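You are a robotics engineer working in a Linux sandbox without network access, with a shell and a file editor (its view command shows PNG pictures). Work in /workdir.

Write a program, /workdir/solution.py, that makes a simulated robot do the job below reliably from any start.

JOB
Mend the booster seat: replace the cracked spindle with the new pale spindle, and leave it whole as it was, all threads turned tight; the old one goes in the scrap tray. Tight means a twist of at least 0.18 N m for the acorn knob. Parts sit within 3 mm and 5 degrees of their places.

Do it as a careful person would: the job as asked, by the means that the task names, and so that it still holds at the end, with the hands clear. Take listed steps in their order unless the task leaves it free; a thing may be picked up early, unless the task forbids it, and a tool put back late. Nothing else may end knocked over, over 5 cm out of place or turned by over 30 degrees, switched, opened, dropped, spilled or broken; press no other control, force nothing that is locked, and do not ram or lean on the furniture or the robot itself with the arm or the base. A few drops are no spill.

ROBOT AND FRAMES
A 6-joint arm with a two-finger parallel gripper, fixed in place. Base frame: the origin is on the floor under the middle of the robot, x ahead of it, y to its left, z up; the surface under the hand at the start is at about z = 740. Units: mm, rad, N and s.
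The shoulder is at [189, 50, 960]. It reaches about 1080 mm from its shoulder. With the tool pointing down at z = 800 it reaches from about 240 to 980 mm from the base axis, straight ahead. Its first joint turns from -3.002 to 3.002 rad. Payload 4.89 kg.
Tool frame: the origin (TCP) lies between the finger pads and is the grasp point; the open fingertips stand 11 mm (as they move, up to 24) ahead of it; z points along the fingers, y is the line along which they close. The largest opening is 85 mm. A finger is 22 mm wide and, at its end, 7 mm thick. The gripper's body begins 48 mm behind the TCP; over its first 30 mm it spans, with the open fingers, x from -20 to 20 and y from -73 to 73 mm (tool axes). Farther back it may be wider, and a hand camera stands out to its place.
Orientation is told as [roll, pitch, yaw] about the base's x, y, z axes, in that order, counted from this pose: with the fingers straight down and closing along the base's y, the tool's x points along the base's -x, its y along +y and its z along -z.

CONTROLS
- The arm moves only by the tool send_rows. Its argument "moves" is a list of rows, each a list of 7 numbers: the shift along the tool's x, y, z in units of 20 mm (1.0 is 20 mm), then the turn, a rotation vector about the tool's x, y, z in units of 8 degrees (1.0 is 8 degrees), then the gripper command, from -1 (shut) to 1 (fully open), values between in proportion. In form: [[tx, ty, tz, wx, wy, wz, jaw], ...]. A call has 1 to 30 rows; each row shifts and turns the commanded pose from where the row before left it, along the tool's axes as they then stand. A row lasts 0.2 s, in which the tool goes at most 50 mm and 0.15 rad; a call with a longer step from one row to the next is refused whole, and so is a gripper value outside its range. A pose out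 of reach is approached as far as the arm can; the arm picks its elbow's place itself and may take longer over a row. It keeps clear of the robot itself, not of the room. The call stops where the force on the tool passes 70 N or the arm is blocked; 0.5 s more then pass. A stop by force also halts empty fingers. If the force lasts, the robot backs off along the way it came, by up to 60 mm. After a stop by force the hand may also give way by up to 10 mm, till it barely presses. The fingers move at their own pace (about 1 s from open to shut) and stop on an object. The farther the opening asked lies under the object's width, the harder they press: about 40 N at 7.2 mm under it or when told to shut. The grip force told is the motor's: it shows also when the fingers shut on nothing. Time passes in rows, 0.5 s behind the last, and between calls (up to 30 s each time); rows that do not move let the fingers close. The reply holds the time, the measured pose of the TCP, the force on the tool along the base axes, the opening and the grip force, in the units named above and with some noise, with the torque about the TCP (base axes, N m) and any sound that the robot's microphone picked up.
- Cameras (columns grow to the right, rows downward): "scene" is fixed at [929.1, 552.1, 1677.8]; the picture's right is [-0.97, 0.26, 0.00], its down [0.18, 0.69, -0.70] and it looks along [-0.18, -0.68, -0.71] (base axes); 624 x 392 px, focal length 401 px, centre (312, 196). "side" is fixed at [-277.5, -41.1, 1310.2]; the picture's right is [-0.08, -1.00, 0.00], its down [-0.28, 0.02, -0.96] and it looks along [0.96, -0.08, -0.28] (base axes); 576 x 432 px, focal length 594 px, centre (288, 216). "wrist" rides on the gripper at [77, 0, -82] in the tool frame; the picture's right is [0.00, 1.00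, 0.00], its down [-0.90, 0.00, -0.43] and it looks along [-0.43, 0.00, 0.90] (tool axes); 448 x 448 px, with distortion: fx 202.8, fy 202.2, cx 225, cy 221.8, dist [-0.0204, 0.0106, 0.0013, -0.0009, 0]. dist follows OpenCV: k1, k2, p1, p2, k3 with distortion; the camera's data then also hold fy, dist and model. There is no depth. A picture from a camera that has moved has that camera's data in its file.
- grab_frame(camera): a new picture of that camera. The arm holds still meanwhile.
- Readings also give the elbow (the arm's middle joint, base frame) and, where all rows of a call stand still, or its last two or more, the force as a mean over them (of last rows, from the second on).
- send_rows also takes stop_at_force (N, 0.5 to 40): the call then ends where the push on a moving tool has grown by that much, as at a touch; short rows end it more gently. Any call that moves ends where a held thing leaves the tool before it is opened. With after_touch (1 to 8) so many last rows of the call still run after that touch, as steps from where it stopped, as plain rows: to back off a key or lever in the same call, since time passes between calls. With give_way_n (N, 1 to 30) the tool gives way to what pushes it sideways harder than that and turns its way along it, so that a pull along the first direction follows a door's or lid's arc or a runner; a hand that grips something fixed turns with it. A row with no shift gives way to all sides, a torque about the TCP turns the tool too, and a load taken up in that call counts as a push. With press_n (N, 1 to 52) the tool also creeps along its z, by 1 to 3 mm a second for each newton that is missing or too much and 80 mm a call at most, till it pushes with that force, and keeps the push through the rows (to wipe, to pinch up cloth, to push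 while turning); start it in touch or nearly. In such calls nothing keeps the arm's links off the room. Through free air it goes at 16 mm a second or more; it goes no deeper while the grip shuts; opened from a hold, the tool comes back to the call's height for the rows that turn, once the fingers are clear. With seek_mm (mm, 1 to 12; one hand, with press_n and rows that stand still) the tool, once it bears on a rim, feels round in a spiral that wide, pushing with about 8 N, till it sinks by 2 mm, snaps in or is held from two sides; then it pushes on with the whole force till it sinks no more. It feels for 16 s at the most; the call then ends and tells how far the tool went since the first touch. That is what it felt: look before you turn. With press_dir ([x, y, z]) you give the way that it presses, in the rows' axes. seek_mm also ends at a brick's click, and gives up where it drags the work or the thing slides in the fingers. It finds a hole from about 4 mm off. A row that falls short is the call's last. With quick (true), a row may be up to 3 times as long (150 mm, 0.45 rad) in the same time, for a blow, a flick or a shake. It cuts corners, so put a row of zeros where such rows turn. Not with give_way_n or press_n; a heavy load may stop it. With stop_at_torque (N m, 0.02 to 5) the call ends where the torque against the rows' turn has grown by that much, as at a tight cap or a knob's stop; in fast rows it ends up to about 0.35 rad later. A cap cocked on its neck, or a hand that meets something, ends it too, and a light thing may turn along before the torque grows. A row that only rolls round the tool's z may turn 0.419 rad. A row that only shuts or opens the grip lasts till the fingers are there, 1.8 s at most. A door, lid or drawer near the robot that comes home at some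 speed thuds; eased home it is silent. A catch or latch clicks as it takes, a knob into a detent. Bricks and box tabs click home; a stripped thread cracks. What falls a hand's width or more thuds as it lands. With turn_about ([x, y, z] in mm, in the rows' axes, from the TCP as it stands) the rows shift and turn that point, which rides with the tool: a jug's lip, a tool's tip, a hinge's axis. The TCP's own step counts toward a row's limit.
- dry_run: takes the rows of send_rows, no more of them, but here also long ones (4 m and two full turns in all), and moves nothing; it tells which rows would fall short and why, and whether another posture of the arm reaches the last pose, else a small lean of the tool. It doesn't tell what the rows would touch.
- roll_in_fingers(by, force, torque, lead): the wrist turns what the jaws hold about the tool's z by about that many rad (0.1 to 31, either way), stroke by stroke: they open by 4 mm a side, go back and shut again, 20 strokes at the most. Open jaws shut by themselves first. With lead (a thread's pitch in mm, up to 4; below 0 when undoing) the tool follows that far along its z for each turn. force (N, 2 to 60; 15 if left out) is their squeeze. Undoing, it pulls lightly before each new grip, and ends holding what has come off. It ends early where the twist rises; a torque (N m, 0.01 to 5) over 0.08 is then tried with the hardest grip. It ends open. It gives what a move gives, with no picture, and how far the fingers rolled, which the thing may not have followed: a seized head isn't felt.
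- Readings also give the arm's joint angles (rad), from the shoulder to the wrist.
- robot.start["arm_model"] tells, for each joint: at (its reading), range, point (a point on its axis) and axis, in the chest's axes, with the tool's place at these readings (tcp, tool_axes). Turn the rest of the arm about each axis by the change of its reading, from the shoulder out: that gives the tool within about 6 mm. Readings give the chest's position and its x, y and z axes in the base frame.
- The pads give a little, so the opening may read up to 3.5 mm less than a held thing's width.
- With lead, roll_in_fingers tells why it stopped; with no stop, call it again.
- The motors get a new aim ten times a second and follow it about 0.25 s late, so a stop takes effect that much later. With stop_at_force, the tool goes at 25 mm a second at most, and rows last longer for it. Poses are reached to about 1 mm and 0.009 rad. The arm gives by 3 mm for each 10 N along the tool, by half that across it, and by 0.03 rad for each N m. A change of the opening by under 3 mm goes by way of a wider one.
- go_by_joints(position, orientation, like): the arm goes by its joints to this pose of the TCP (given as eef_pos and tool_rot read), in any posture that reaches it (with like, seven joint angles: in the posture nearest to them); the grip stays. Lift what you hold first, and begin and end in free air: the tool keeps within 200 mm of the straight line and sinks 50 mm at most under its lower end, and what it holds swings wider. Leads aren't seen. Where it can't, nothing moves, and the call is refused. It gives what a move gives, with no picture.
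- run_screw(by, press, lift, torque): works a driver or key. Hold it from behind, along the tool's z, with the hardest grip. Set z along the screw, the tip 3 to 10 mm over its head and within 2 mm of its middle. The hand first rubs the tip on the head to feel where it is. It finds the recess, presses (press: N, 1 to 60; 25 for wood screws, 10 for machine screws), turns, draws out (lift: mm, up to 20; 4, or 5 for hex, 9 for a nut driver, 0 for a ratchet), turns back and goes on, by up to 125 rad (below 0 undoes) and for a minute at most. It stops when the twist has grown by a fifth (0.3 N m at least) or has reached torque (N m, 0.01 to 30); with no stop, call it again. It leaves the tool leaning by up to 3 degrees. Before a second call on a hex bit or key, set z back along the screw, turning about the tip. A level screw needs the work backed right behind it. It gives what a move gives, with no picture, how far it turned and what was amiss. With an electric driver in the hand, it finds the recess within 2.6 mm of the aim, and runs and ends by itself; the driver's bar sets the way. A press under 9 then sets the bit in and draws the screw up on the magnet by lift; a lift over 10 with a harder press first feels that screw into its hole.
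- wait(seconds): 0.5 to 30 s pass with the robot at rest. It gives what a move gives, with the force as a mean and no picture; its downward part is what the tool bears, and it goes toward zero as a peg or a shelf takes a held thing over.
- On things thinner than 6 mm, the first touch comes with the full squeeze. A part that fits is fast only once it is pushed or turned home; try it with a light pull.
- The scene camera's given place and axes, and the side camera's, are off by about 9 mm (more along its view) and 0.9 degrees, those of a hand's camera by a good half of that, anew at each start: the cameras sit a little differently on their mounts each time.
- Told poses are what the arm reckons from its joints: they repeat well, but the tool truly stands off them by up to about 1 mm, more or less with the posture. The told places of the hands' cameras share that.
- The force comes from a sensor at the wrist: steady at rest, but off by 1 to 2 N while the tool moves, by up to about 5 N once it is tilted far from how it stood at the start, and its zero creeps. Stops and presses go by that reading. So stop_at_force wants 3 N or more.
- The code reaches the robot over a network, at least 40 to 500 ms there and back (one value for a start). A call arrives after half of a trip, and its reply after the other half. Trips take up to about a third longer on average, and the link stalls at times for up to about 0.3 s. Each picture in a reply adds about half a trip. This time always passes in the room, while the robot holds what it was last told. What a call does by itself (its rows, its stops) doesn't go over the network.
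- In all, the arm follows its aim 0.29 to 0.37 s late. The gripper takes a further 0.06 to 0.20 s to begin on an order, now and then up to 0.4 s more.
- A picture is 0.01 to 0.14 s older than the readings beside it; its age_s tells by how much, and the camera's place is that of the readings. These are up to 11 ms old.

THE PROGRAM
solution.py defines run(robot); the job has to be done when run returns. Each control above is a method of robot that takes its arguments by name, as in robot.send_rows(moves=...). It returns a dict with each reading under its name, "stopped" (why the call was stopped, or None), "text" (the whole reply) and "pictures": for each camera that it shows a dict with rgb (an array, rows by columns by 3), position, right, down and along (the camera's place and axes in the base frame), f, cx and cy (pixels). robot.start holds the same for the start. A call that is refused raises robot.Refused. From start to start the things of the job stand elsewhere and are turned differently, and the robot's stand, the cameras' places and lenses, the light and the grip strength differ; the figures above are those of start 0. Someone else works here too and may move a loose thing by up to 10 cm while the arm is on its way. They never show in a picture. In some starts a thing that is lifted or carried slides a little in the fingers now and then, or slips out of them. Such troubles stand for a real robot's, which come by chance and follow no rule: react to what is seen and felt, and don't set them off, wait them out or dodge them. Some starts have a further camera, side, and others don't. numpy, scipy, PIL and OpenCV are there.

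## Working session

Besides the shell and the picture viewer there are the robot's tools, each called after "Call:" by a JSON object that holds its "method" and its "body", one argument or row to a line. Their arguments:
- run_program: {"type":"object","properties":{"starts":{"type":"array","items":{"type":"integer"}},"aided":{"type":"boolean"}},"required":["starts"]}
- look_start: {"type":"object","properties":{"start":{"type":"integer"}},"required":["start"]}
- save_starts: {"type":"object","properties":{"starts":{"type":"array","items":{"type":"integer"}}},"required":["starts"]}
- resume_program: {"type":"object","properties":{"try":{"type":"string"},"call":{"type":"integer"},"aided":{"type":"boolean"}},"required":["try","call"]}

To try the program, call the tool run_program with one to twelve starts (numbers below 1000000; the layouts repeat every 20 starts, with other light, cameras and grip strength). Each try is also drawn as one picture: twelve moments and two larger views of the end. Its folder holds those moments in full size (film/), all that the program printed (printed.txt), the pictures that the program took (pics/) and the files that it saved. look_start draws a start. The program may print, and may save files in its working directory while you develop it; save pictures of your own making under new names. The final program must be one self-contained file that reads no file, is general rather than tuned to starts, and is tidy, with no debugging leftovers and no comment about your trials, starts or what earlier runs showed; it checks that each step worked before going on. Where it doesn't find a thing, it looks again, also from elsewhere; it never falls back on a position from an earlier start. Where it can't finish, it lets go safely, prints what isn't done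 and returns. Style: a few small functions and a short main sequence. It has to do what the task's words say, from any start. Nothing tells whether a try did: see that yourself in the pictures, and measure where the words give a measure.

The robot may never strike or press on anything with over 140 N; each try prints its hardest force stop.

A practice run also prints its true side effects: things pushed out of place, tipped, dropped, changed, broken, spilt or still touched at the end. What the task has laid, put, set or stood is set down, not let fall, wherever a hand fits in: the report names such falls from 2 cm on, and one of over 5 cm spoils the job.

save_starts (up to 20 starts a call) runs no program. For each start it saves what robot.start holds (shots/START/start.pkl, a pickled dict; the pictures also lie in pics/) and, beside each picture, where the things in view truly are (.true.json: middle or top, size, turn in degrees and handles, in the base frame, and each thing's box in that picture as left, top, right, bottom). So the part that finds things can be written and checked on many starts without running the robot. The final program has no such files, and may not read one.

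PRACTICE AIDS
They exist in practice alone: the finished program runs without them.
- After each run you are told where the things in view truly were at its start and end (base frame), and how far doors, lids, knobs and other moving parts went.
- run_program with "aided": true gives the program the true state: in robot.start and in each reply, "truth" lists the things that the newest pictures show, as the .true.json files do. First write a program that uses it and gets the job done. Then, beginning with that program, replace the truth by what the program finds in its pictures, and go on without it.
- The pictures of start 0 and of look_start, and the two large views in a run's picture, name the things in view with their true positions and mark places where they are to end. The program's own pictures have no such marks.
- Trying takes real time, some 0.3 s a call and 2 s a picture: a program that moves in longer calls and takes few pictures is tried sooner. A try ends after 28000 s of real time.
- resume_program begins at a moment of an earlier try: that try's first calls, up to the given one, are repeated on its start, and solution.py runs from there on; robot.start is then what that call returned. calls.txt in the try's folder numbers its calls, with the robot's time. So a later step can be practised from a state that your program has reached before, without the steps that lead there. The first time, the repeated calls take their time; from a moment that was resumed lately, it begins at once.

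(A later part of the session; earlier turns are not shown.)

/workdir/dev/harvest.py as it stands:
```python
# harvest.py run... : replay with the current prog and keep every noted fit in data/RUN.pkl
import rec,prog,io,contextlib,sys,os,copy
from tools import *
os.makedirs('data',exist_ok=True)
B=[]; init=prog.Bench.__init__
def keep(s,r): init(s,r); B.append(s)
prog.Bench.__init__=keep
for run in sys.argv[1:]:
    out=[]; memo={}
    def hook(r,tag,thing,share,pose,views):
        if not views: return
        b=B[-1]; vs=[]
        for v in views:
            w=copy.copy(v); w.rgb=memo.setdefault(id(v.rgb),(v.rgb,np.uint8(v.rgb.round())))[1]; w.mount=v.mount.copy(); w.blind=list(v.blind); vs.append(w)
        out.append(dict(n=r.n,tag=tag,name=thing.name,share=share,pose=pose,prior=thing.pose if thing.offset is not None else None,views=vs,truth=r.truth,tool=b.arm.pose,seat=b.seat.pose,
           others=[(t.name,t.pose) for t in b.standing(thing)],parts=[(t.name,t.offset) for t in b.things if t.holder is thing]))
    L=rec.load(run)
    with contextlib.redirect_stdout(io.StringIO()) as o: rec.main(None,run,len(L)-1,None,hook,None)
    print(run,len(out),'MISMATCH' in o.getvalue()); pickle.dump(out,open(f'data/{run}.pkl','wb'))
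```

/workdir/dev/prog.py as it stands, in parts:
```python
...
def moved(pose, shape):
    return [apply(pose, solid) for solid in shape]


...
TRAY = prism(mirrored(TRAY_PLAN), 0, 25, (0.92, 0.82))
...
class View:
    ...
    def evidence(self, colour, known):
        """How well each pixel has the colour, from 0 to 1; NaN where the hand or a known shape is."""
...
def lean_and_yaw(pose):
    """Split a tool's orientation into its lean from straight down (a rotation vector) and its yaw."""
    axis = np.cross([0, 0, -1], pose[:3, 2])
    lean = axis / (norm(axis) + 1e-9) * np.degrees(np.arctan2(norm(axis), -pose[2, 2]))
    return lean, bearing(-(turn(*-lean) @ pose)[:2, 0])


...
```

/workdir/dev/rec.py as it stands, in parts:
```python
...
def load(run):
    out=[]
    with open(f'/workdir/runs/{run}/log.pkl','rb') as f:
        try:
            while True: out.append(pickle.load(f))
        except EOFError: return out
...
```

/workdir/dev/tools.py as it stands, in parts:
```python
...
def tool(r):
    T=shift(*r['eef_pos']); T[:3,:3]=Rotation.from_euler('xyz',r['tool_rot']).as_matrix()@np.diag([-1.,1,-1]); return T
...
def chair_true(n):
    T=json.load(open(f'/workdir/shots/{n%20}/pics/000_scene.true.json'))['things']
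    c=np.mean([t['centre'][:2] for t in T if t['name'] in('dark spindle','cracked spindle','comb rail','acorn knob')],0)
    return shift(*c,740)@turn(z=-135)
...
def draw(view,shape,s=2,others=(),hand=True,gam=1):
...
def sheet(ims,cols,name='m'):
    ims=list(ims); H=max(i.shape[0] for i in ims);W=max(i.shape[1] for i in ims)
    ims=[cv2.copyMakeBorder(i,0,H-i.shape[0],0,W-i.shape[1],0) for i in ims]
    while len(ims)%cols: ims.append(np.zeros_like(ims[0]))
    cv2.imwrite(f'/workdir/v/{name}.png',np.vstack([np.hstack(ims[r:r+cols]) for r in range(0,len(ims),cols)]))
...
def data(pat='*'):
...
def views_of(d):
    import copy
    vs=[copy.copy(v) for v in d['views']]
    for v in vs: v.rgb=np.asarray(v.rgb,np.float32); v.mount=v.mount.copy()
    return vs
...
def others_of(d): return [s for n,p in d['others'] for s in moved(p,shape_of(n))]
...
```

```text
346 753s inspect new spindle 0.93 err [-0.4 -2.2  0.9] tilt 0 [-0.   0.   0.   1.9 -0.1 -0. ]
346 753s inspect rail 0.77 err [0.9 0.1 0.8] tilt 0 dyaw -0.4 [0.  0.  0.3 0.  0.  0. ]
346 753s inspect right knob 0.70 err [0.5 0.1 2. ] tilt 0 [0. 0. 1. 0. 0. 0.]
346 753s inspect left knob 0.67 err [-0.2  0.1  2.1] tilt 0 [ 0.   0.   1.1  0.   0.  -0. ]
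346 753s inspect spindle 0.97 err [ 0.8 -1.2  1. ] tilt 0 [ 0.   0.   0.   0.8 -0.  -0. ]
346 753s inspect spindle 0.99 err [ 0.6 -0.7  1. ] tilt 0 [-0.   0.   0.   0.5 -0.  -0. ]
346 753s inspect spindle 1.00 err [ 0.2 -0.9  1. ] tilt 0 [ 0.   0.   0.   0.5 -0.1 -0. ]
calls 346 real 930

start 9: the program ran to its end; ended at 701 s after 351 calls; force stops 0; side effects: none; picture: runs/022_start9/film.png
truly, at the start (base frame, mm): dark spindle middle [764.0, -180.0, 875.0], turned -135.0 degrees; pale spindle middle [590.0, -486.0, 825.0], turned -168.0 degrees; dark spindle middle [705.0, -240.0, 875.0], turned -135.0 degrees; dark spindle middle [675.0, -269.0, 875.0], turned -135.0 degrees; comb rail middle [720.0, -225.0, 964.0], turned -135.0 degrees; acorn knob middle [794.0, -150.0, 986.0], turned -135.0 degrees; acorn knob middle [646.0, -299.0, 986.0], turned -135.0 degrees; cracked spindle middle [735.0, -210.0, 875.0], turned -135.0 degrees; scrap top [926.0, 7.0, 744.0], turned -133.0 degrees
truly, at the end (base frame, mm): dark spindle middle [765.0, -180.0, 875.0], turned -134.0 degrees; pale spindle middle [735.0, -210.0, 875.0], turned 179.0 degrees; dark spindle middle [707.0, -240.0, 875.0], turned -134.0 degrees; dark spindle middle [677.0, -270.0, 875.0], turned -134.0 degrees; comb rail middle [721.0, -225.0, 964.0], turned -134.0 degrees; acorn knob middle [795.0, -150.0, 986.0], turned 163.0 degrees; acorn knob middle [648.0, -300.0, 986.0], turned 152.0 degrees; cracked spindle middle [920.0, 13.0, 752.0], turned 135.0 degrees; scrap top [925.0, 8.0, 744.0], turned -134.0 degrees; booster seat middle [665.0, -170.0, 860.0], turned -134.0 degrees; scrap tray middle [925.0, 8.0, 752.0], turned -134.0 degrees

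236 409s track left knob 0.99 err [-0.4  0.8  0.5] tilt 0
240 416s hold 0.77 left knob 0.72 err [-0.2  0.9  0.7] tilt 1 [-0. -1.  0.]
242 418s hold 0.83 left knob 0.81 err [-0.5 -1.   0.1] tilt 1 [ 0.   0.6 -0. ]
242 418s track seat 0.80 err [-0.2  0.6  1. ] tilt 0 dyaw -0.3
246 423s lowered left knob 5.56 
248 427s hold 0.69 left knob 0.96 err [-0.4 -0.2 -0.2] tilt 0 [ 0.  -0.4  0. ]
248 427s track seat 0.74 err [-0.8  0.4  1. ] tilt 0 dyaw 0.7
248 427s mate left knob 0.00  [ 0.3 -0.1  4.8]
 # 277 roll_in_fingers the twist at the wrist rose to the torque asked for [] 5.061
 # 278 roll_in_fingers the twist at the wrist rose to the torque asked for [] 0.0
284 538s find 0.87 right knob 1.00 err [-0.1  0.2  0.5] tilt 0
284 538s room right knob 0.00  [ 20.  20.  20.  20.  20.  20.  20. -99.]
289 544s track right knob 0.39 err [ 52.4 -43.3  -0.5] tilt 0
screw_on: the right knob is not where it was
294 550s find 0.80 right knob 1.00 err [-0.5  1.   0.5] tilt 0
294 550s room right knob 0.00  [ -8.6   0.4  -1.2  17.5  20.   -1.2   0.4 -99. ]
299 558s track right knob 0.88 err [0.2 0.2 0.5] tilt 0
303 562s track right knob 1.00 err [0.3 0.3 0.5] tilt 0
307 569s hold 0.87 right knob 0.86 err [-0.1  0.2  0.2] tilt 0 [-0.   5.3 -0. ]
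309 572s hold 0.93 right knob 0.86 err [ 0.1 -0.2 -0. ] tilt 0 [ 0.   0.1 -0. ]
309 572s track seat 0.78 err [0.3 0.1 1. ] tilt 0 dyaw -0.3
313 576s lowered right knob 10.71 
315 580s hold 0.95 right knob 0.91 err [ 0.1 -0.2  0.1] tilt 0 [ 0.   0.4 -0. ]
315 580s track seat 0.75 err [-1.   0.1  1. ] tilt 0 dyaw -0.4
315 580s mate right knob 0.00  [0.4 0.1 5. ]
 # 343 roll_in_fingers the twist at the wrist rose to the torque asked for [] 7.121
 # 344 roll_in_fingers the twist at the wrist rose to the torque asked for [] 0.0
351 700s track seat 0.90 err [-0.4 -0.2  1. ] tilt 0 dyaw -0.4
351 700s inspect new spindle 0.99 err [-0.6 -1.   1. ] tilt 0 [-0.   0.   0.   1.4  0.3  0. ]
351 700s inspect rail 0.85 err [-0.5  0.3  0.7] tilt 0 dyaw -0.4 [-0.   0.   0.2  0.   0.  -0. ]
351 700s inspect right knob 0.86 err [-0.2  0.   1.4] tilt 0 [ 0.   0.   0.3  0.   0.  -0. ]
351 700s inspect left knob 0.78 err [-0.2 -0.2  1.7] tilt 0 [ 0.   0.   0.6  0.   0.  -0. ]
351 700s inspect spindle 0.90 err [-0.4 -0.6  1. ] tilt 0 [ 0.   0.   0.   0.7  0.1 -0. ]
351 700s inspect spindle 1.00 err [ 0.1 -0.5  1. ] tilt 0 [ 0.   0.   0.   0.2  0.1 -0. ]
351 700s inspect spindle 1.00 err [-0.3  0.2  1. ] tilt 0 [ 0.   0.   0.   0.1  0.1 -0. ]
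calls 351 real 896

start 10: the program ran to its end; ended at 884 s after 345 calls; force stops 0; side effects: none; picture: runs/022_start10/film.png
truly, at the start (base frame, mm): dark spindle middle [835.0, -251.0, 875.0], turned -135.0 degrees; pale spindle middle [623.0, -442.0, 825.0], turned -164.0 degrees; dark spindle middle [776.0, -310.0, 875.0], turned -135.0 degrees; dark spindle middle [746.0, -340.0, 875.0], turned -135.0 degrees; comb rail middle [791.0, -295.0, 964.0], turned -135.0 degrees; acorn knob middle [865.0, -221.0, 986.0], turned -135.0 degrees; acorn knob middle [716.0, -370.0, 986.0], turned -135.0 degrees; cracked spindle middle [805.0, -281.0, 875.0], turned -135.0 degrees; scrap top [997.0, -63.0, 744.0], turned -133.0 degrees
truly, at the end (base frame, mm): dark spindle middle [836.0, -250.0, 875.0], turned -135.0 degrees; pale spindle middle [806.0, -280.0, 875.0], turned -148.0 degrees; dark spindle middle [777.0, -310.0, 875.0], turned -135.0 degrees; dark spindle middle [747.0, -340.0, 875.0], turned -135.0 degrees; comb rail middle [792.0, -295.0, 964.0], turned -135.0 degrees; acorn knob middle [865.0, -220.0, 986.0], turned 41.0 degrees; acorn knob middle [718.0, -370.0, 986.0], turned 30.0 degrees; cracked spindle middle [1000.0, -64.0, 752.0], turned 136.0 degrees; scrap top [997.0, -63.0, 744.0], turned -133.0 degrees; booster seat middle [735.0, -239.0, 860.0], turned -135.0 degrees; scrap tray middle [997.0, -63.0, 752.0], turned -133.0 degrees; spindle stand middle [623.0, -442.0, 752.0], turned -164.0 degrees
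tilt 0 dyaw 0.3
224 506s mate rail 0.00  [ 0.6 -0.2  0.3]
230 518s find 0.87 left knob 1.00 err [-0.3  1.6  0.5] tilt 0
230 518s room left knob 0.00  [ 20.  20.  20.  20.  20.  20.  20. -99.]
235 526s track left knob 1.00 err [-0.5  2.   0.5] tilt 0
239 533s track left knob 0.57 err [-0.1  3.   0.5] tilt 0
243 542s hold 0.72 left knob 0.63 err [-0.2  1.2 -1. ] tilt 0 [0.  0.4 0. ]
245 545s hold 0.77 left knob 0.80 err [-0.6 -1.7  0.9] tilt 0 [-0.  -1.6  0. ]
245 545s track seat 0.80 err [-0.5  0.7  2.8] tilt 0 dyaw 0.3
249 553s lowered left knob 10.37 
251 557s hold 0.79 left knob 0.94 err [-0.1 -1.   1.4] tilt 0 [ 0.  -0.3  0. ]
251 557s track seat 0.73 err [-0.5  1.   2.8] tilt 0 dyaw 0.5
251 557s mate left knob 0.00  [ 1.3 -1.   4.6]
 # 279 roll_in_fingers the twist at the wrist rose to the torque asked for [] 7.557
 # 280 roll_in_fingers the twist at the wrist rose to the torque asked for [] 0.0
286 699s find 0.87 right knob 1.00 err [-1.2  1.1  0.5] tilt 0
286 699s room right knob 0.00  [ 20.  20.  20.  20.  20.  20. -99.  20.]
291 707s track right knob 0.94 err [-1.2  1.7  0.5] tilt 0
295 714s track right knob 0.55 err [-1.2  3.1  0.5] tilt 0
300 726s hold 0.71 right knob 0.71 err [-0.4  1.8  0.9] tilt 0 [-0.   1.2  0. ]
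302 729s hold 0.96 right knob 0.83 err [-0.5 -1.2  1.7] tilt 0 [-0.  -0.1  0. ]
302 729s track seat 0.79 err [-0.8  0.4  2.8] tilt 0 dyaw 0.4
306 737s lowered right knob 7.08 
308 741s hold 0.96 right knob 0.77 err [-0.  -1.1  1.1] tilt 0 [ 0.  -0.2  0. ]
308 741s track seat 0.74 err [-1.4  0.6  2.8] tilt 0 dyaw 0.5
308 741s mate right knob 0.00  [ 1.1 -0.8  4.3]
 # 337 roll_in_fingers the twist at the wrist rose to the torque asked for [] 7.557
 # 338 roll_in_fingers the twist at the wrist rose to the torque asked for [] 0.0
345 884s track seat 0.93 err [-0.4  0.5  2.8] tilt 0 dyaw 0.6
345 884s inspect new spindle 1.00 err [-1.  -1.1  2.8] tilt 0 [ 0.   0.   0.   0.9 -0.  -0. ]
345 884s inspect rail 0.94 err [-0.5 -0.4  2.2] tilt 0 dyaw 0.6 [-0.   0.  -0.1  0.   0.  -0. ]
345 884s inspect right knob 0.90 err [-0.9  0.   2.8] tilt 0 [-0.  0.  0.  0.  0. -0.]
345 884s inspect left knob 0.89 err [-0.9 -0.1  2.9] tilt 0 [ 0.   0.   0.2  0.   0.  -0. ]
345 884s inspect spindle 1.00 err [-0.6 -0.   2.8] tilt 0 [-0.   0.   0.  -0.3 -0.  -0. ]
345 884s inspect spindle 1.00 err [-0.7 -0.1  2.8] tilt 0 [ 0.   0.   0.  -0.1  0.  -0. ]
345 884s inspect spindle 1.00 err [-1.1  0.4  2.8] tilt 0 [-0.   0.   0.  -0.1  0.  -0. ]
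calls 345 real 1063

start 11: the program ran to its end; ended at 794 s after 340 calls; force stops 0; side effects: none; picture: runs/022_start11/film.png
truly, at the start (base frame, mm): dark spindle middle [764.0, -322.0, 875.0], turned -135.0 degrees; pale spindle middle [527.0, -502.0, 825.0], turned -163.0 degrees; dark spindle middle [705.0, -381.0, 875.0], turned -135.0 degrees; dark spindle middle [675.0, -411.0, 875.0], turned -135.0 degrees; comb rail middle [720.0, -366.0, 964.0], turned -135.0 degrees; acorn knob middle [794.0, -292.0, 986.0], turned -135.0 degrees; acorn knob middle [646.0, -440.0, 986.0], turned -135.0 degrees; cracked spindle middle [735.0, -351.0, 875.0], turned -135.0 degrees; scrap top [926.0, -134.0, 744.0], turned -133.0 degrees
truly, at the end (base frame, mm): dark spindle middle [766.0, -322.0, 875.0], turned -135.0 degrees; pale spindle middle [736.0, -351.0, 875.0], turned -153.0 degrees; dark spindle middle [706.0, -381.0, 875.0], turned -135.0 degrees; dark spindle middle [677.0, -411.0, 875.0], turned -135.0 degrees; comb rail middle [722.0, -366.0, 964.0], turned -135.0 degrees; acorn knob middle [795.0, -292.0, 986.0], turned 87.0 degrees; acorn knob middle [647.0, -441.0, 986.0], turned 148.0 degrees; cracked spindle middle [921.0, -132.0, 752.0], turned 137.0 degrees; scrap top [926.0, -134.0, 744.0], turned -133.0 degrees; booster seat middle [665.0, -311.0, 860.0], turned -135.0 degrees; scrap tray middle [926.0, -134.0, 752.0], turned -133.0 degrees; leaflet middle [1026.0, -357.0, 873.0], turned -116.0 degrees; spindle stand middle [527.0, -502.0, 752.0], turned -163.0 degrees
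 457s track seat 0.85 err [ 0.6 -0.2  0.5] tilt 0 dyaw -0.1
221 457s mate rail 0.00  [-0.  -0.1 -0.2]
227 468s find 0.87 left knob 1.00 err [0.7 0.1 0.5] tilt 0
227 468s room left knob 0.00  [20. 20. 20. 20. 20. 20. 20. 20.]
230 472s track left knob 0.96 err [ 0.6 -0.2  0.5] tilt 0
234 478s track left knob 0.95 err [ 0.6 -0.4  0.5] tilt 0
238 487s hold 0.82 left knob 0.71 err [ 0.7  0.8 -0.7] tilt 0 [-0.   0.3  0. ]
240 490s hold 0.82 left knob 0.70 err [ 0.9 -0.2 -0. ] tilt 0 [ 0.  -0.5  0. ]
240 490s track seat 0.85 err [0.4 0.  0.5] tilt 0 dyaw -0.0
244 497s lowered left knob 11.15 
246 501s hold 0.82 left knob 0.86 err [ 1.1  0.8 -0.7] tilt 0 [ 0.   0.6 -0. ]
246 501s track seat 0.79 err [0.5 1.1 0.5] tilt 0 dyaw -0.2
246 501s mate left knob 0.00  [0.3 0.2 4.8]
 # 276 roll_in_fingers the twist at the wrist rose to the torque asked for [] 6.632
 # 277 roll_in_fingers the twist at the wrist rose to the torque asked for [] 0.0
283 635s find 0.87 right knob 1.00 err [ 0.7 -0.2  0.5] tilt 0
283 635s room right knob 0.00  [20. 20. 20. 20. 20. 20. 20. 20.]
288 642s track right knob 0.96 err [ 0.3 -0.6  0.5] tilt 0
292 648s track right knob 0.93 err [ 0.3 -0.9  0.5] tilt 0
296 656s hold 0.77 right knob 0.71 err [1.1 0.4 0.1] tilt 1 [ 0.  0. -0.]
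298 659s hold 0.78 right knob 0.86 err [1.3 0.2 0.3] tilt 0 [-0.  -0.1  0. ]
298 659s track seat 0.83 err [1.2 0.2 0.5] tilt 0 dyaw -0.1
302 665s lowered right knob 5.92 
304 670s hold 0.90 right knob 0.92 err [ 1.   0.3 -0.6] tilt 0 [-0.   0.3 -0. ]
304 670s track seat 0.86 err [1.1 0.4 0.5] tilt 0 dyaw -0.2
304 670s mate right knob 0.00  [-0.  -0.2  4.8]
 # 332 roll_in_fingers the twist at the wrist rose to the torque asked for [] 4.852
 # 333 roll_in_fingers the twist at the wrist rose to the torque asked for [] 0.0
340 793s track seat 0.95 err [0.2 0.2 0.5] tilt 0 dyaw -0.0
340 793s inspect new spindle 0.85 err [ 1.1 -0.5  0.5] tilt 0 [-0.  -0.   0.   1.  -0.1 -0. ]
340 793s inspect rail 0.90 err [ 1.7  0.1 -0. ] tilt 0 dyaw -0.0 [ 0.  0. -0.  0.  0. -0.]
340 793s inspect right knob 0.87 err [ 0.6 -0.   0.7] tilt 0 [-0.  -0.   0.2  0.   0.  -0. ]
340 793s inspect left knob 0.90 err [0.6 0.8 0.8] tilt 0 [-0.  -0.   0.3  0.   0.  -0. ]
340 793s inspect spindle 0.97 err [ 1.  -0.1  0.5] tilt 0 [-0.   0.   0.   0.1  0.1  0. ]
340 793s inspect spindle 1.00 err [0.9 0.6 0.5] tilt 0 [-0.  -0.   0.   0.1  0.1 -0. ]
340 793s inspect spindle 1.00 err [ 0.9 -0.3  0.5] tilt 0 [-0.  -0.   0.   0.2 -0.1  0. ]
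calls 340 real 924

start 13: the program ran to its end; ended at 810 s after 339 calls; force stops 0; side effects: none; picture: runs/022_start13/film.png
truly, at the start (base frame, mm): dark spindle middle [764.0, -251.0, 875.0], turned -135.0 degrees; pale spindle middle [516.0, -427.0, 825.0], turned -153.0 degrees; dark spindle middle [705.0, -310.0, 875.0], turned -135.0 degrees; dark spindle middle [675.0, -340.0, 875.0], turned -135.0 degrees; comb rail middle [720.0, -295.0, 964.0], turned -135.0 degrees; acorn knob middle [794.0, -221.0, 986.0], turned -135.0 degrees; acorn knob middle [646.0, -370.0, 986.0], turned -135.0 degrees; cracked spindle middle [735.0, -281.0, 875.0], turned -135.0 degrees; scrap top [926.0, -63.0, 744.0], turned -133.0 degrees
truly, at the end (base frame, mm): dark spindle middle [764.0, -252.0, 875.0], turned -135.0 degrees; pale spindle middle [734.0, -281.0, 875.0], turned -152.0 degrees; dark spindle middle [705.0, -311.0, 875.0], turned -135.0 degrees; dark spindle middle [675.0, -341.0, 875.0], turned -135.0 degrees; comb rail middle [719.0, -296.0, 964.0], turned -135.0 degrees; acorn knob middle [794.0, -222.0, 986.0], turned 76.0 degrees; acorn knob middle [645.0, -370.0, 986.0], turned 150.0 degrees; cracked spindle middle [926.0, -60.0, 752.0], turned -41.0 degrees; scrap top [925.0, -63.0, 744.0], turned -133.0 degrees; booster seat middle [664.0, -240.0, 860.0], turned -135.0 degrees; scrap tray middle [925.0, -63.0, 752.0], turned -133.0 degrees; spindle stand middle [516.0, -427.0, 752.0], turned -153.0 degrees; leaflet middle [1061.0, -189.0, 873.0], turned -140.0 degrees
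w 0.2 [0.  0.2 0. ]
223 466s track seat 0.91 err [ 0.7 -0.3  0.6] tilt 0 dyaw 0.3
223 466s mate rail 0.00  [ 0.5  0.1 -0.1]
229 478s find 0.88 left knob 1.00 err [-0.1  0.8  0.5] tilt 0
229 478s room left knob 0.00  [20. 20. 20. 20. 20. 20. 20. 20.]
232 482s track left knob 0.93 err [0.3 1.  0.5] tilt 0
236 488s track left knob 0.95 err [-0.1  0.2  0.5] tilt 0
240 497s hold 0.88 left knob 0.69 err [ 0.2  0.7 -1.7] tilt 0 [ 0.   1.9 -0. ]
242 500s hold 0.80 left knob 0.65 err [-0.5 -0.4 -0.8] tilt 0 [-0.  -0.9  0. ]
242 500s track seat 0.73 err [0.5 0.2 0.6] tilt 0 dyaw 0.3
246 507s lowered left knob 9.43 
248 511s hold 0.68 left knob 0.84 err [-0.2 -0.8 -0.9] tilt 0 [ 0.  -0.4 -0. ]
248 511s track seat 0.78 err [0.4 0.9 0.6] tilt 0 dyaw 0.2
248 511s mate left knob 0.00  [ 0.1 -0.3  4.5]
 # 277 roll_in_fingers the twist at the wrist rose to the torque asked for [] 7.051
 # 278 roll_in_fingers the twist at the wrist rose to the torque asked for [] 0.0
284 647s find 0.88 right knob 1.00 err [0.1 0.4 0.5] tilt 0
284 647s room right knob 0.00  [20. 20. 20. 20. 20. 20. 20. 20.]
289 655s track right knob 0.97 err [-0.1  0.4  0.5] tilt 0
293 661s track right knob 0.94 err [-0.2  0.7  0.5] tilt 0
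297 668s hold 0.82 right knob 0.79 err [-0.2  0.2 -0.6] tilt 1 [ 0.   0.2 -0. ]
299 672s hold 0.82 right knob 0.85 err [ 0.3 -0.4 -0.5] tilt 1 [-0.   3.8 -0. ]
299 672s track seat 0.69 err [0.4 0.3 0.6] tilt 0 dyaw 0.1
303 679s lowered right knob 5.33 
305 683s hold 0.90 right knob 0.91 err [ 0.4  0.1 -0.7] tilt 0 [-0.  -0.2 -0. ]
305 683s track seat 0.83 err [0.2 0.8 0.6] tilt 0 dyaw -0.0
305 683s mate right knob 0.00  [-0.3 -0.1  4.7]
 # 331 roll_in_fingers the twist at the wrist rose to the torque asked for [] 4.817
 # 332 roll_in_fingers the twist at the wrist rose to the torque asked for [] 0.0
339 809s track seat 0.88 err [0.3 0.5 0.6] tilt 0 dyaw -0.1
339 809s inspect new spindle 0.98 err [-0.  -1.   0.5] tilt 0 [0.  0.  0.  1.5 0.  0. ]
339 809s inspect rail 0.86 err [-0.3  1.   0.1] tilt 0 dyaw -0.1 [0. 0. 0. 0. 0. 0.]
339 809s inspect right knob 0.75 err [0.1 0.9 1. ] tilt 0 [ 0.   0.   0.4  0.   0.  -0. ]
339 809s inspect left knob 0.77 err [0.1 0.4 1.2] tilt 0 [ 0.  -0.   0.6  0.   0.   0. ]
339 809s inspect spindle 0.93 err [-0.4 -0.1  0.6] tilt 0 [ 0.   0.   0.   0.4 -0.  -0. ]
339 809s inspect spindle 1.00 err [0.3 0.  0.6] tilt 0 [ 0.   0.   0.   0.2  0.1 -0. ]
339 809s inspect spindle 0.98 err [-0.2  0.2  0.6] tilt 0 [0. 0. 0. 0. 0. 0.]
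calls 339 real 935

start 14: the program ran to its end; ended at 280 s after 144 calls; force stops 4, the hardest at 84 N; side effects: bs seat was pushed out of place; bs comb is still touched; picture: runs/022_start14/film.png
truly, at the start (base frame, mm): dark spindle middle [800.0, -216.0, 875.0], turned -135.0 degrees; pale spindle middle [666.0, -479.0, 825.0], turned -132.0 degrees; dark spindle middle [740.0, -275.0, 875.0], turned -135.0 degrees; dark spindle middle [711.0, -305.0, 875.0], turned -135.0 degrees; comb rail middle [755.0, -260.0, 964.0], turned -135.0 degrees; acorn knob middle [829.0, -186.0, 986.0], turned -135.0 degrees; acorn knob middle [681.0, -334.0, 986.0], turned -135.0 degrees; cracked spindle middle [770.0, -245.0, 875.0], turned -135.0 degrees; scrap top [962.0, -28.0, 744.0], turned -133.0 degrees; booster seat middle [699.0, -204.0, 860.0], turned -135.0 degrees
truly, at the end (base frame, mm): dark spindle middle [535.0, -463.0, 875.0], turned 134.0 degrees; pale spindle middle [611.0, -545.0, 825.0], turned -110.0 degrees; dark spindle middle [461.0, -424.0, 875.0], turned 166.0 degrees; dark spindle middle [424.0, -404.0, 875.0], turned -163.0 degrees; comb rail middle [475.0, -508.0, 792.0], turned 140.0 degrees; acorn knob middle [569.0, -398.0, 757.0], turned 21.0 degrees; acorn knob middle [495.0, -341.0, 757.0], turned 21.0 degrees; cracked spindle middle [496.0, -445.0, 876.0], turned 167.0 degrees; scrap top [962.0, -28.0, 744.0], turned -133.0 degrees; booster seat middle [517.0, -364.0, 860.0], turned 152.0 degrees; spindle stand middle [610.0, -545.0, 752.0], turned -101.0 degrees
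4 4s first seat 0.95 err [-4.2  3.1  0.5] tilt 0 dyaw 0.1
12 19s survey seat 0.91 err [-0.1  0.7  0.9] tilt 0 dyaw -0.1
16 28s find 0.60 tray 0.83 err [-1.1  4.2  0. ] tilt None dyaw 0.1
16 28s find 0.65 new spindle 0.84 err [0.2 0.3 0.5] tilt 0
19 33s track seat 0.84 err [-0.   0.9  0.9] tilt 0 dyaw -0.0
23 38s track seat 0.88 err [-0.2  1.   0.9] tilt 0 dyaw 0.0
63 128s hold 0.92 right knob 0.87 err [ 0.1 -0.5  0.9] tilt 1 [-0.   0.3 -0. ]
67 133s lowered right knob 0.89 
73 142s track seat 0.84 err [-0.4 -0.3  0.9] tilt 0 dyaw -0.1
77 147s track seat 0.85 err [-0.3 -0.3  0.9] tilt 0 dyaw -0.0
118 240s hold 0.82 left knob 0.76 err [-0.3  0.2  1. ] tilt 0 [-0.   0.4 -0. ]
122 246s lowered left knob 0.33 
128 256s track seat 0.90 err [0.  1.  0.9] tilt 0 dyaw -0.1
133 262s track seat 0.90 err [-0.1  0.5  0.9] tilt 0 dyaw -0.1
 # 137 send_rows stopped in row 7: the force on the tool passed its limit at 70 N (the readings are from af ['stops so far: 1, the hardest at 70 N'] 
take_off_rail: stopped in row 7: the force on the tool passed its limit at 70 N (the readings are from after the stop); the commanded pose is now the measured one
 # 138 send_rows stopped in row 2: the force on the tool passed its limit at 84 N (the readings are from af ['stops so far: 2, the hardest at 84 N'] 
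take_off_rail: stopped in row 2: the force on the tool passed its limit at 84 N (the readings are from after the stop); the commanded pose is now the measured one
 # 139 send_rows stopped in row 2: the force on the tool passed its limit at 70 N (the readings are from af ['stops so far: 3, the hardest at 84 N'] 
take_off_rail: stopped in row 2: the force on the tool passed its limit at 70 N (the readings are from after the stop); the commanded pose is now the measured one
 # 140 send_rows  ['stops so far: 3, the hardest at 84 N'] 
 # 141 send_rows stopped in row 2: the force on the tool passed its limit at 78 N (the readings are from af ['stops so far: 4, the hardest at 84 N'] 
take_off_rail: stopped in row 2: the force on the tool passed its limit at 78 N (the readings are from after the stop); the commanded pose is now the measured one
 # 142 send_rows  ['stops so far: 4, the hardest at 84 N'] 
 # 143 send_rows  ['stops so far: 4, the hardest at 84 N'] 
 # 144 send_rows  ['stops so far: 4, the hardest at 84 N'] 
take_off_rail: the arm did not get to its place
gave up
calls 144 real 363

start 15: the program ran to its end; ended at 180 s after 101 calls; force stops 0; side effects: bs finial2 is still touched; picture: runs/022_start15/film.png
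truly, at the start (base frame, mm): dark spindle middle [800.0, -286.0, 875.0], turned -135.0 degrees; pale spindle middle [478.0, -399.0, 825.0], turned -152.0 degrees; dark spindle middle [740.0, -346.0, 875.0], turned -135.0 degrees; dark spindle middle [711.0, -375.0, 875.0], turned -135.0 degrees; comb rail middle [755.0, -331.0, 964.0], turned -135.0 degrees; acorn knob middle [829.0, -257.0, 986.0], turned -135.0 degrees; acorn knob middle [681.0, -405.0, 986.0], turned -135.0 degrees; cracked spindle middle [770.0, -316.0, 875.0], turned -135.0 degrees; scrap top [962.0, -99.0, 744.0], turned -133.0 degrees
truly, at the end (base frame, mm): dark spindle middle [799.0, -286.0, 875.0], turned -135.0 degrees; pale spindle middle [478.0, -399.0, 825.0], turned -152.0 degrees; dark spindle middle [741.0, -346.0, 875.0], turned -135.0 degrees; dark spindle middle [711.0, -376.0, 875.0], turned -135.0 degrees; comb rail middle [755.0, -331.0, 964.0], turned -135.0 degrees; acorn knob middle [829.0, -256.0, 986.0], turned -135.0 degrees; acorn knob middle [516.0, -200.0, 747.0], turned 29.0 degrees; cracked spindle middle [770.0, -316.0, 875.0], turned -135.0 degrees; scrap top [962.0, -99.0, 744.0], turned -133.0 degrees; spindle stand middle [478.0, -399.0, 752.0], turned -152.0 degrees; booster seat middle [699.0, -275.0, 860.0], turned -135.0 degrees
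4 4s first seat 0.96 err [-1.3  0.   0.5] tilt 0 dyaw -0.2
12 20s survey seat 0.92 err [-0.5  0.3  0.3] tilt 0 dyaw 0.0
16 28s find 0.63 tray 0.88 err [-0.9 -1.4  0. ] tilt None dyaw -0.3
16 28s find 0.73 new spindle 0.69 err [-0.3  0.4  0.5] tilt 0
19 34s track seat 0.85 err [-0.8  0.3  0.3] tilt 0 dyaw 0.1
23 39s track seat 0.86 err [-0.4  0.2  0.3] tilt 0 dyaw 0.1
65 135s hold 0.92 right knob 0.88 err [-0.  -0.3 -0.5] tilt 0 [-0.   0.3  0. ]
69 140s lowered right knob -10.07 
take_off_knob: the right knob did not come down on the bench
73 145s hold 0.90 right knob 0.86 err [-0.1 -0.2 -0.4] tilt 0 [ 0.  -0.3 -0. ]
77 150s lowered right knob -10.29 
take_off_knob: the right knob did not come down on the bench
81 154s hold 0.90 right knob 0.78 err [ 0.2 -0.  -0.4] tilt 0 [0.  0.1 0. ]
85 160s lowered right knob -10.31 
take_off_knob: the right knob did not come down on the bench
89 164s hold 0.90 right knob 0.81 err [-0.   0.1 -0.2] tilt 0 [-0.  0. -0.]
93 170s lowered right knob -10.15 
take_off_knob: the right knob did not come down on the bench
97 174s hold 0.94 right knob 0.96 err [-0.5  0.5 -0.1] tilt 0 [ 0.  -0.2 -0. ]
101 180s lowered right knob -10.34 
take_off_knob: the right knob did not come down on the bench
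gave up
calls 101 real 238

start 16: the program ran to its end; ended at 727 s after 344 calls; force stops 0; side effects: none; picture: runs/022_start16/film.png
truly, at the start (base frame, mm): dark spindle middle [800.0, -216.0, 875.0], turned -135.0 degrees; pale spindle middle [604.0, -440.0, 825.0], turned -153.0 degrees; dark spindle middle [740.0, -275.0, 875.0], turned -135.0 degrees; dark spindle middle [711.0, -305.0, 875.0], turned -135.0 degrees; comb rail middle [755.0, -260.0, 964.0], turned -135.0 degrees; acorn knob middle [829.0, -186.0, 986.0], turned -135.0 degrees; acorn knob middle [681.0, -334.0, 986.0], turned -135.0 degrees; cracked spindle middle [770.0, -245.0, 875.0], turned -135.0 degrees; scrap top [962.0, -28.0, 744.0], turned -133.0 degrees
truly, at the end (base frame, mm): dark spindle middle [801.0, -214.0, 875.0], turned -134.0 degrees; pale spindle middle [771.0, -244.0, 875.0], turned -152.0 degrees; dark spindle middle [742.0, -274.0, 875.0], turned -134.0 degrees; dark spindle middle [713.0, -304.0, 875.0], turned -134.0 degrees; comb rail middle [756.0, -258.0, 964.0], turned -134.0 degrees; acorn knob middle [830.0, -184.0, 986.0], turned 87.0 degrees; acorn knob middle [683.0, -334.0, 986.0], turned 46.0 degrees; cracked spindle middle [958.0, -27.0, 752.0], turned 135.0 degrees; scrap top [961.0, -28.0, 744.0], turned -133.0 degrees; booster seat middle [700.0, -203.0, 860.0], turned -134.0 degrees; scrap tray middle [961.0, -28.0, 752.0], turned -133.0 degrees; spindle stand middle [604.0, -440.0, 752.0], turned -153.0 degrees
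7 -0.8] tilt 0 dyaw -0.4
226 411s mate rail 0.00  [0.2 0.8 0.8]
232 421s find 0.87 left knob 1.00 err [-1.  -1.4  0.5] tilt 0
232 421s room left knob 0.00  [20. 20. 20. 20. 20. 20. 20. 20.]
235 424s track left knob 0.92 err [-0.8 -1.8  0.5] tilt 0
239 429s track left knob 0.97 err [-0.7 -2.5  0.5] tilt 0
243 438s hold 0.90 left knob 0.92 err [ 0.1 -0.8  0.5] tilt 0 [-0.  -0.6  0. ]
245 440s hold 0.83 left knob 0.82 err [ 0.4  1.  -0.7] tilt 0 [-0.   0.7 -0. ]
245 440s track seat 0.79 err [ 0.1 -1.  -0.8] tilt 0 dyaw -0.3
249 446s lowered left knob 10.82 
251 450s hold 0.72 left knob 0.74 err [-0.2  0.2 -0.1] tilt 0 [ 0.  -0.4 -0. ]
251 450s track seat 0.69 err [ 0.1  0.1 -0.8] tilt 0 dyaw 0.0
251 450s mate left knob 0.00  [-1.2  0.5  6.7]
 # 280 roll_in_fingers the twist at the wrist rose to the torque asked for [] 7.121
 # 281 roll_in_fingers the twist at the wrist rose to the torque asked for [] 0.0
287 573s find 0.86 right knob 1.00 err [-0.5 -1.4  0.5] tilt 0
287 573s room right knob 0.00  [ 20.  20.  20.  20.  20.  20.  20. -99.]
292 579s track right knob 0.90 err [-0.5 -1.8  0.5] tilt 0
296 584s track right knob 0.99 err [-0.2 -2.5  0.5] tilt 0
300 590s hold 0.74 right knob 0.74 err [ 0.1 -1.2 -0.8] tilt 0 [ 0.   0.3 -0. ]
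302 593s hold 0.88 right knob 0.88 err [ 0.7  0.5 -0.5] tilt 0 [ 0.  -0.7 -0. ]
302 593s track seat 0.78 err [-0.6 -0.9 -0.8] tilt 0 dyaw -0.4
306 598s lowered right knob 13.11 
308 602s hold 0.73 right knob 0.71 err [ 0.3  0.4 -0.5] tilt 0 [-0. -0. -0.]
308 602s track seat 0.80 err [-0.8 -1.  -0.8] tilt 0 dyaw -0.5
308 602s mate right knob 0.00  [0.7 1.1 6.3]
 # 336 roll_in_fingers the twist at the wrist rose to the torque asked for [] 7.575
 # 337 roll_in_fingers the twist at the wrist rose to the torque asked for [] 0.0
344 727s track seat 0.86 err [-0.3 -0.6 -0.8] tilt 0 dyaw -0.5
344 727s inspect new spindle 1.00 err [-0.4 -3.1 -0.8] tilt 0 [-0.   0.   0.   1.6  0.2  0. ]
344 727s inspect rail 0.90 err [-0.2 -0.1 -1.4] tilt 0 dyaw -0.5 [ 0. -0. -0.  0.  0.  0.]
344 727s inspect right knob 0.77 err [-0.6 -1.3 -0.7] tilt 0 [ 0.   0.   0.1  0.   0.  -0. ]
344 727s inspect left knob 0.58 err [-0.6 -0.9 -3.2] tilt 0 [-0.   0.  -2.4  0.   0.   0. ]
344 727s inspect spindle 0.89 err [-0.1 -2.4 -0.8] tilt 0 [ 0.  -0.   0.   0.9  0.2  0. ]
344 727s inspect spindle 1.00 err [-0.3 -1.7 -0.8] tilt 0 [-0.   0.   0.   0.3  0.1  0. ]
344 727s inspect spindle 1.00 err [-0.1 -1.9 -0.8] tilt 0 [-0.   0.   0.   0.1  0.   0. ]
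calls 344 real 934

start 17: the program ran to its end; ended at 674 s after 344 calls; force stops 0; side effects: none; picture: runs/022_start17/film.png
truly, at the start (base frame, mm): dark spindle middle [623.0, -251.0, 875.0], turned -135.0 degrees; pale spindle middle [430.0, -546.0, 825.0], turned -106.0 degrees; dark spindle middle [564.0, -310.0, 875.0], turned -135.0 degrees; dark spindle middle [534.0, -340.0, 875.0], turned -135.0 degrees; comb rail middle [578.0, -296.0, 964.0], turned -135.0 degrees; acorn knob middle [653.0, -221.0, 986.0], turned -135.0 degrees; acorn knob middle [504.0, -370.0, 986.0], turned -135.0 degrees; cracked spindle middle [593.0, -281.0, 875.0], turned -135.0 degrees; scrap top [785.0, -64.0, 744.0], turned -133.0 degrees; booster seat middle [523.0, -240.0, 860.0], turned -135.0 degrees
truly, at the end (base frame, mm): dark spindle middle [623.0, -250.0, 875.0], turned -135.0 degrees; pale spindle middle [594.0, -280.0, 875.0], turned -107.0 degrees; dark spindle middle [564.0, -310.0, 875.0], turned -135.0 degrees; dark spindle middle [535.0, -340.0, 875.0], turned -135.0 degrees; comb rail middle [579.0, -295.0, 964.0], turned -134.0 degrees; acorn knob middle [653.0, -220.0, 986.0], turned 155.0 degrees; acorn knob middle [505.0, -370.0, 986.0], turned 152.0 degrees; cracked spindle middle [786.0, -62.0, 752.0], turned -43.0 degrees; scrap top [785.0, -64.0, 744.0], turned -133.0 degrees; booster seat middle [523.0, -240.0, 860.0], turned -135.0 degrees; scrap tray middle [785.0, -64.0, 752.0], turned -133.0 degrees
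.91 err [ 0.  -0.9  0.6] tilt 0 dyaw 0.3
223 384s mate rail 0.00  [0.1 1.1 0.2]
229 392s find 0.85 left knob 1.00 err [-0.3 -0.2  0.5] tilt 0
229 392s room left knob 0.00  [20.  20.  20.  20.   5.9 20.  13.2 20. ]
234 398s track left knob 0.98 err [-0.4 -0.1  0.5] tilt 0
238 402s track left knob 0.90 err [-0.4 -0.4  0.5] tilt 0
242 408s hold 0.80 left knob 0.67 err [-0.6  0.2 -0.2] tilt 0 [-0.  -1.2  0. ]
244 411s hold 0.86 left knob 0.82 err [ 0.4 -0.3 -0.1] tilt 0 [ 0.  -0.3 -0. ]
244 411s track seat 0.88 err [ 0.  -0.3  0.6] tilt 0 dyaw 0.6
248 416s lowered left knob 6.24 
250 420s hold 0.84 left knob 0.92 err [ 0.4 -0.2 -0.3] tilt 0 [-0.   0.3 -0. ]
250 420s track seat 0.79 err [ 0.1 -0.2  0.6] tilt 0 dyaw 0.7
250 420s mate left knob 0.00  [0.2 0.  5.1]
 # 280 roll_in_fingers the twist at the wrist rose to the torque asked for [] 4.957
 # 281 roll_in_fingers the twist at the wrist rose to the torque asked for [] 0.017
287 529s find 0.85 right knob 1.00 err [ 0.2 -0.4  0.5] tilt 0
287 529s room right knob 0.00  [20. 20. 20. 20. 20. 20. 20. 20.]
292 535s track right knob 1.00 err [ 0.1 -0.2  0.5] tilt 0
296 539s track right knob 0.96 err [-0.2 -0.1  0.5] tilt 0
300 545s hold 0.76 right knob 0.81 err [-0.1  0.1 -0.2] tilt 0 [0.  0.4 0. ]
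302 547s hold 0.78 right knob 0.83 err [-0.3  0.1  0.2] tilt 0 [ 0.  -0.6 -0. ]
302 547s track seat 0.83 err [ 0.4 -0.6  0.6] tilt 0 dyaw 0.8
306 552s lowered right knob 5.97 
308 556s hold 0.86 right knob 0.89 err [ 0.1 -0.8 -0.4] tilt 0 [-0.  -0.2  0. ]
308 556s track seat 0.86 err [-0.  -0.3  0.6] tilt 0 dyaw -0.3
308 556s mate right knob 0.00  [0.5 0.  5. ]
 # 336 roll_in_fingers the twist at the wrist rose to the torque asked for [] 5.358
 # 337 roll_in_fingers the twist at the wrist rose to the torque asked for [] 0.017
344 674s track seat 0.90 err [-0.1 -0.7  0.6] tilt 0 dyaw 0.8
344 674s inspect new spindle 0.91 err [ 0.1 -3.4  0.5] tilt 0 [0.  0.  0.  2.2 0.2 0. ]
344 674s inspect rail 0.90 err [-0.5 -0.2  0.1] tilt 0 dyaw -0.2 [-0.   0.   0.1  0.   0.   0. ]
344 674s inspect right knob 0.81 err [-0.8  0.5  0.7] tilt 0 [0.  0.  0.1 0.  0.  0. ]
344 674s inspect left knob 0.74 err [-0.1 -1.  -0.7] tilt 0 [ 0.   0.  -1.2  0.   0.   0. ]
344 674s inspect spindle 0.97 err [-0.3 -2.2  0.5] tilt 0 [0.  0.  0.  1.4 0.2 0. ]
344 674s inspect spindle 0.99 err [-0.7 -0.5  0.5] tilt 0 [ 0.   0.   0.   0.4 -0.   0. ]
344 674s inspect spindle 0.99 err [-0.5 -0.3  0.6] tilt 0 [ 0.   0.   0.   0.2 -0.1 -0. ]
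calls 344 real 830

start 18: the program ran to its end; ended at 373 s after 192 calls; force stops 0; side effects: bs cracked is still touched; picture: runs/022_start18/film.png
truly, at the start (base frame, mm): dark spindle middle [800.0, -145.0, 875.0], turned -135.0 degrees; pale spindle middle [458.0, -270.0, 825.0], turned -139.0 degrees; dark spindle middle [740.0, -204.0, 875.0], turned -135.0 degrees; dark spindle middle [711.0, -234.0, 875.0], turned -135.0 degrees; comb rail middle [755.0, -190.0, 964.0], turned -135.0 degrees; acorn knob middle [829.0, -115.0, 986.0], turned -135.0 degrees; acorn knob middle [681.0, -264.0, 986.0], turned -135.0 degrees; cracked spindle middle [770.0, -175.0, 875.0], turned -135.0 degrees; scrap top [962.0, 42.0, 744.0], turned -133.0 degrees; booster seat middle [699.0, -134.0, 860.0], turned -135.0 degrees; spindle stand middle [458.0, -270.0, 752.0], turned -139.0 degrees
truly, at the end (base frame, mm): dark spindle middle [800.0, -145.0, 875.0], turned -135.0 degrees; pale spindle middle [458.0, -270.0, 825.0], turned -139.0 degrees; dark spindle middle [740.0, -204.0, 875.0], turned -135.0 degrees; dark spindle middle [711.0, -234.0, 875.0], turned -135.0 degrees; comb rail middle [476.0, -459.0, 765.0], turned 180.0 degrees; acorn knob middle [684.0, -389.0, 757.0], turned 1.0 degrees; acorn knob middle [584.0, -350.0, 757.0], turned 18.0 degrees; cracked spindle middle [1031.0, 44.0, 822.0], turned 47.0 degrees; scrap top [962.0, 42.0, 744.0], turned -133.0 degrees; scrap tray middle [962.0, 42.0, 752.0], turned -133.0 degrees; leaflet middle [1130.0, -166.0, 873.0], turned -134.0 degrees; booster seat middle [700.0, -133.0, 860.0], turned -135.0 degrees
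137 260s track seat 0.93 err [ 0.9 -0.   0.7] tilt 0 dyaw -0.1
142 269s hold 0.98 rail 0.95 err [ 0.9 -0.6 -0.3] tilt 0 dyaw -0.2 [ 0.   0.3 -0. ]
146 274s lowered rail 0.04 
153 286s track seat 0.91 err [1.  0.  0.7] tilt 0 dyaw 0.1
158 292s track seat 0.72 err [1.2 0.2 0.7] tilt 0 dyaw 0.2
165 303s hold 0.75 cracked spindle 0.72 err [-0.   0.1  1.6] tilt 61 [ 0.  -2.2  0. ]
165 303s find 0.35 tray 0.69 err [-48.8  46.5   0. ] tilt None dyaw 88.8
165 303s room tray 0.00  [ 20.  -99.    7.9 -99.  -99.  -99.   12.8 -99.  -99.  -99. ]
168 311s hold 0.82 cracked spindle 0.68 err [-0.2  1.1 -0.4] tilt 80 [-0.   2.8 -0. ]
168 311s track tray 0.14 err [-51.3  48.5   0. ] tilt None dyaw 89.9
scrap: the tray is not where it was
171 318s hold 0.78 cracked spindle 0.75 err [-0.2  0.1  0.8] tilt 60 [-0.  -0.8  0. ]
171 318s find 0.38 tray 0.73 err [-50.6  47.1   0. ] tilt None dyaw -89.3
171 318s room tray 0.00  [-99.   20.  -99.  -99.  -99.    6.2 -99.  -99.  -99.   10.8]
174 326s hold 0.83 cracked spindle 0.69 err [-0.1  0.4  0.1] tilt 80 [ 0.   0.5 -0. ]
174 326s track tray 0.17 err [-50.8  48.4   0. ] tilt None dyaw 89.0
scrap: the tray is not where it was
177 334s hold 0.80 cracked spindle 0.79 err [ 0.5 -0.4  1.1] tilt 60 [ 0.  -0.9  0. ]
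177 334s find 0.39 tray 0.64 err [-51.   47.2   0. ] tilt None dyaw -89.8
177 334s room tray 0.00  [-99.   20.  -99.  -99.  -99.    6.4 -99.  -99.  -99.   10.8]
180 342s hold 0.83 cracked spindle 0.70 err [ 0.   0.5 -0. ] tilt 80 [-0.   1.3 -0. ]
180 342s track tray 0.15 err [-51.1  47.9   0. ] tilt None dyaw 89.8
scrap: the tray is not where it was
183 350s hold 0.80 cracked spindle 0.76 err [-0.2 -0.3  0.3] tilt 60 [-0.  -0.8  0. ]
183 350s find 0.38 tray 0.68 err [-50.9  46.8   0. ] tilt None dyaw 89.9
183 350s room tray 0.00  [-99.   20.  -99.  -99.  -99.    7.1 -99.  -99.  -99.   11.6]
186 357s hold 0.83 cracked spindle 0.70 err [-0.8  0.6 -0.3] tilt 80 [0.  0.6 0. ]
186 357s track tray 0.18 err [-50.7  48.8   0. ] tilt None dyaw 89.0
scrap: the tray is not where it was
189 365s hold 0.79 cracked spindle 0.80 err [0.1 0.1 1. ] tilt 60 [-0.  -1.2  0. ]
189 365s find 0.38 tray 0.66 err [-50.7  47.2   0. ] tilt None dyaw -89.5
189 365s room tray 0.00  [-99.   20.  -99.  -99.  -99.    6.  -99.  -99.  -99.   10.5]
192 373s hold 0.85 cracked spindle 0.72 err [-0.1 -0.   0.5] tilt 80 [-0.  1. -0.]
192 373s track tray 0.19 err [-51.1  48.1   0. ] tilt None dyaw -89.9
scrap: the tray is not where it was
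gave up
calls 192 real 457
```

```bash
cd /workdir/dev; (python3 harvest.py 022_start{0,7,8,9,10,11} >/dev/null & python3 harvest.py 022_start{13,14,15,16,17,18} >/dev/null; wait); cat > calls.py <<'E'
import sys,rec
from tools import *
L=rec.load(sys.argv[1]); T=chair_true(int(sys.argv[1].split('start')[1]))
for i in range(int(sys.argv[2]),min(len(L),int(sys.argv[3])+1)):
    n,k,r=L[i]
    if 'eef_pos' not in r: print(i,n); continue
    P=inv(T)@tool(r); l,y=lean_and_yaw(P)
    print(i,n[:4],{a[-6:]:b for a,b in k.items() if a!='moves'},len(k.get('moves',[])),r['time_s'],P[:3,3].round(1),'yaw %.0f lean %.0f'%(y-90,norm(l)),r['force'],r['width'],(r.get('stopped') or '')[:50])
E
python3 calls.py 022_start14 129 141; python3 calls.py 022_start15 62 69; grep -h -E "^[a-z_]+:" ../runs/022_start*/printed.txt | cut -c1-60 | sort | uniq -c
```

```text
129 send {} 1 257.3 [  0.3   1.8 303.3] yaw 90 lean 0 [-0.4, -0.6, 0.6] 42.1 
130 send {} 2 258.5 [ -0.1  -0.2 276.4] yaw 90 lean 0 [0.4, -0.5, 0.6] 42.1 
131 send {} 2 259.7 [  0.6   0.6 273.5] yaw -270 lean 0 [0.3, -0.6, 0.5] 42.1 
132 send {'_force': 5} 1 261.7 [  0.3   0.8 243. ] yaw 90 lean 0 [0.4, -0.8, 0.8] 41.6 
133 grab_frame
134 send {} 1 263.7 [  0.2   0.4 243.2] yaw 90 lean 0 [-0.5, 0.4, 0.8] 21.9 
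135 send {'_force': 8} 2 266.5 [ -0.1   0.8 293.2] yaw 90 lean 0 [0.4, -0.5, -1.0] 21.9 
136 send {} 12 269.8 [375.1 -19.6 303.1] yaw 5 lean 1 [0.2, -0.6, -1.5] 21.9 
137 send {} 7 271.8 [375.3 -16.1 148.8] yaw 5 lean 1 [-0.7, 0.6, 3.2] 21.9 stopped in row 7: the force on the tool passed its
138 send {} 2 273.0 [376.8 -16.7 146.2] yaw 5 lean 1 [-1.1, -0.3, 2.9] 21.9 stopped in row 2: the force on the tool passed its
139 send {} 2 274.3 [376.1 -19.1 144.2] yaw 5 lean 2 [-0.3, 0.3, 3.1] 21.9 stopped in row 2: the force on the tool passed its
140 send {} 2 275.6 [376.1 -20.1 143.1] yaw 5 lean 2 [-10.0, 12.7, 65.6] 21.9 
141 send {} 2 276.5 [376.  -19.2 143.2] yaw 5 lean 2 [0.0, 0.3, 2.4] 21.9 stopped in row 2: the force on the tool passed its
62 send {} 2 130.0 [103.9  -0.1 295.8] yaw 2 lean 0 [0.8, -0.1, -1.2] 26.7 
63 send {} 8 132.4 [  75.7 -260.7  294.8] yaw -0 lean 0 [1.2, -0.1, -1.1] 26.7 
64 send {} 7 134.6 [  77.9 -262.    62.3] yaw 0 lean 0 [0.4, 0.7, -0.9] 26.7 
65 grab_frame
66 send {} 2 136.1 [  77.3 -260.8   49.1] yaw 0 lean 0 [0.5, 0.1, -0.7] 26.7 
67 send {} 2 137.3 [  77.  -262.1   46.3] yaw 0 lean 0 [0.7, 0.7, -0.4] 26.7 
68 send {} 2 138.5 [  77.8 -261.4   44.2] yaw -0 lean 0 [1.0, 0.3, -0.2] 26.7 
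69 send {'_force': 4} 1 140.4 [  76.6 -261.1   22.2] yaw 0 lean 0 [1.0, 0.3, -1.0] 26.7 
      5 scrap: the tray is not where it was
      1 screw_on: the right knob is not where it was
      5 take_off_knob: the right knob did not come down on the bench
      3 take_off_rail: stopped in row 2: the force on the tool passe
      1 take_off_rail: stopped in row 7: the force on the tool passe
      1 take_off_rail: the arm did not get to its place
```

```bash
cd /workdir/dev; python3 - <<'E'
from tools import *
ims=[]
for d in data('022_start15'):
    if d['n']==16 and d['name']=='tray': ims+=[draw(v,[],1) for v in views_of(d)]
    if d['n']==65: ims.append(draw(views_of(d)[0],[],1))
for d in data('022_start18'):
    if d['n']==165 and d['name']=='tray':
        v=views_of(d)[0]; ims.append(draw(v,moved(d['pose'],TRAY),1)); e=v.evidence(grey,others_of(d)); ims.append(cv2.cvtColor(np.uint8(np.nan_to_num(e,nan=.3)*255),cv2.COLOR_GRAY2BGR))
fs=sorted(glob.glob('/workdir/runs/022_start14/film/*.png'))
ims+=[cv2.resize(cv2.imread(f),(448,281)) for f in fs[-3:-1]]
sheet(ims,4); print(fs[-3:])
E
```

```text
['/workdir/runs/022_start14/film/09_199s.png', '/workdir/runs/022_start14/film/10_238s.png', '/workdir/runs/022_start14/film/11_280s.png']
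```

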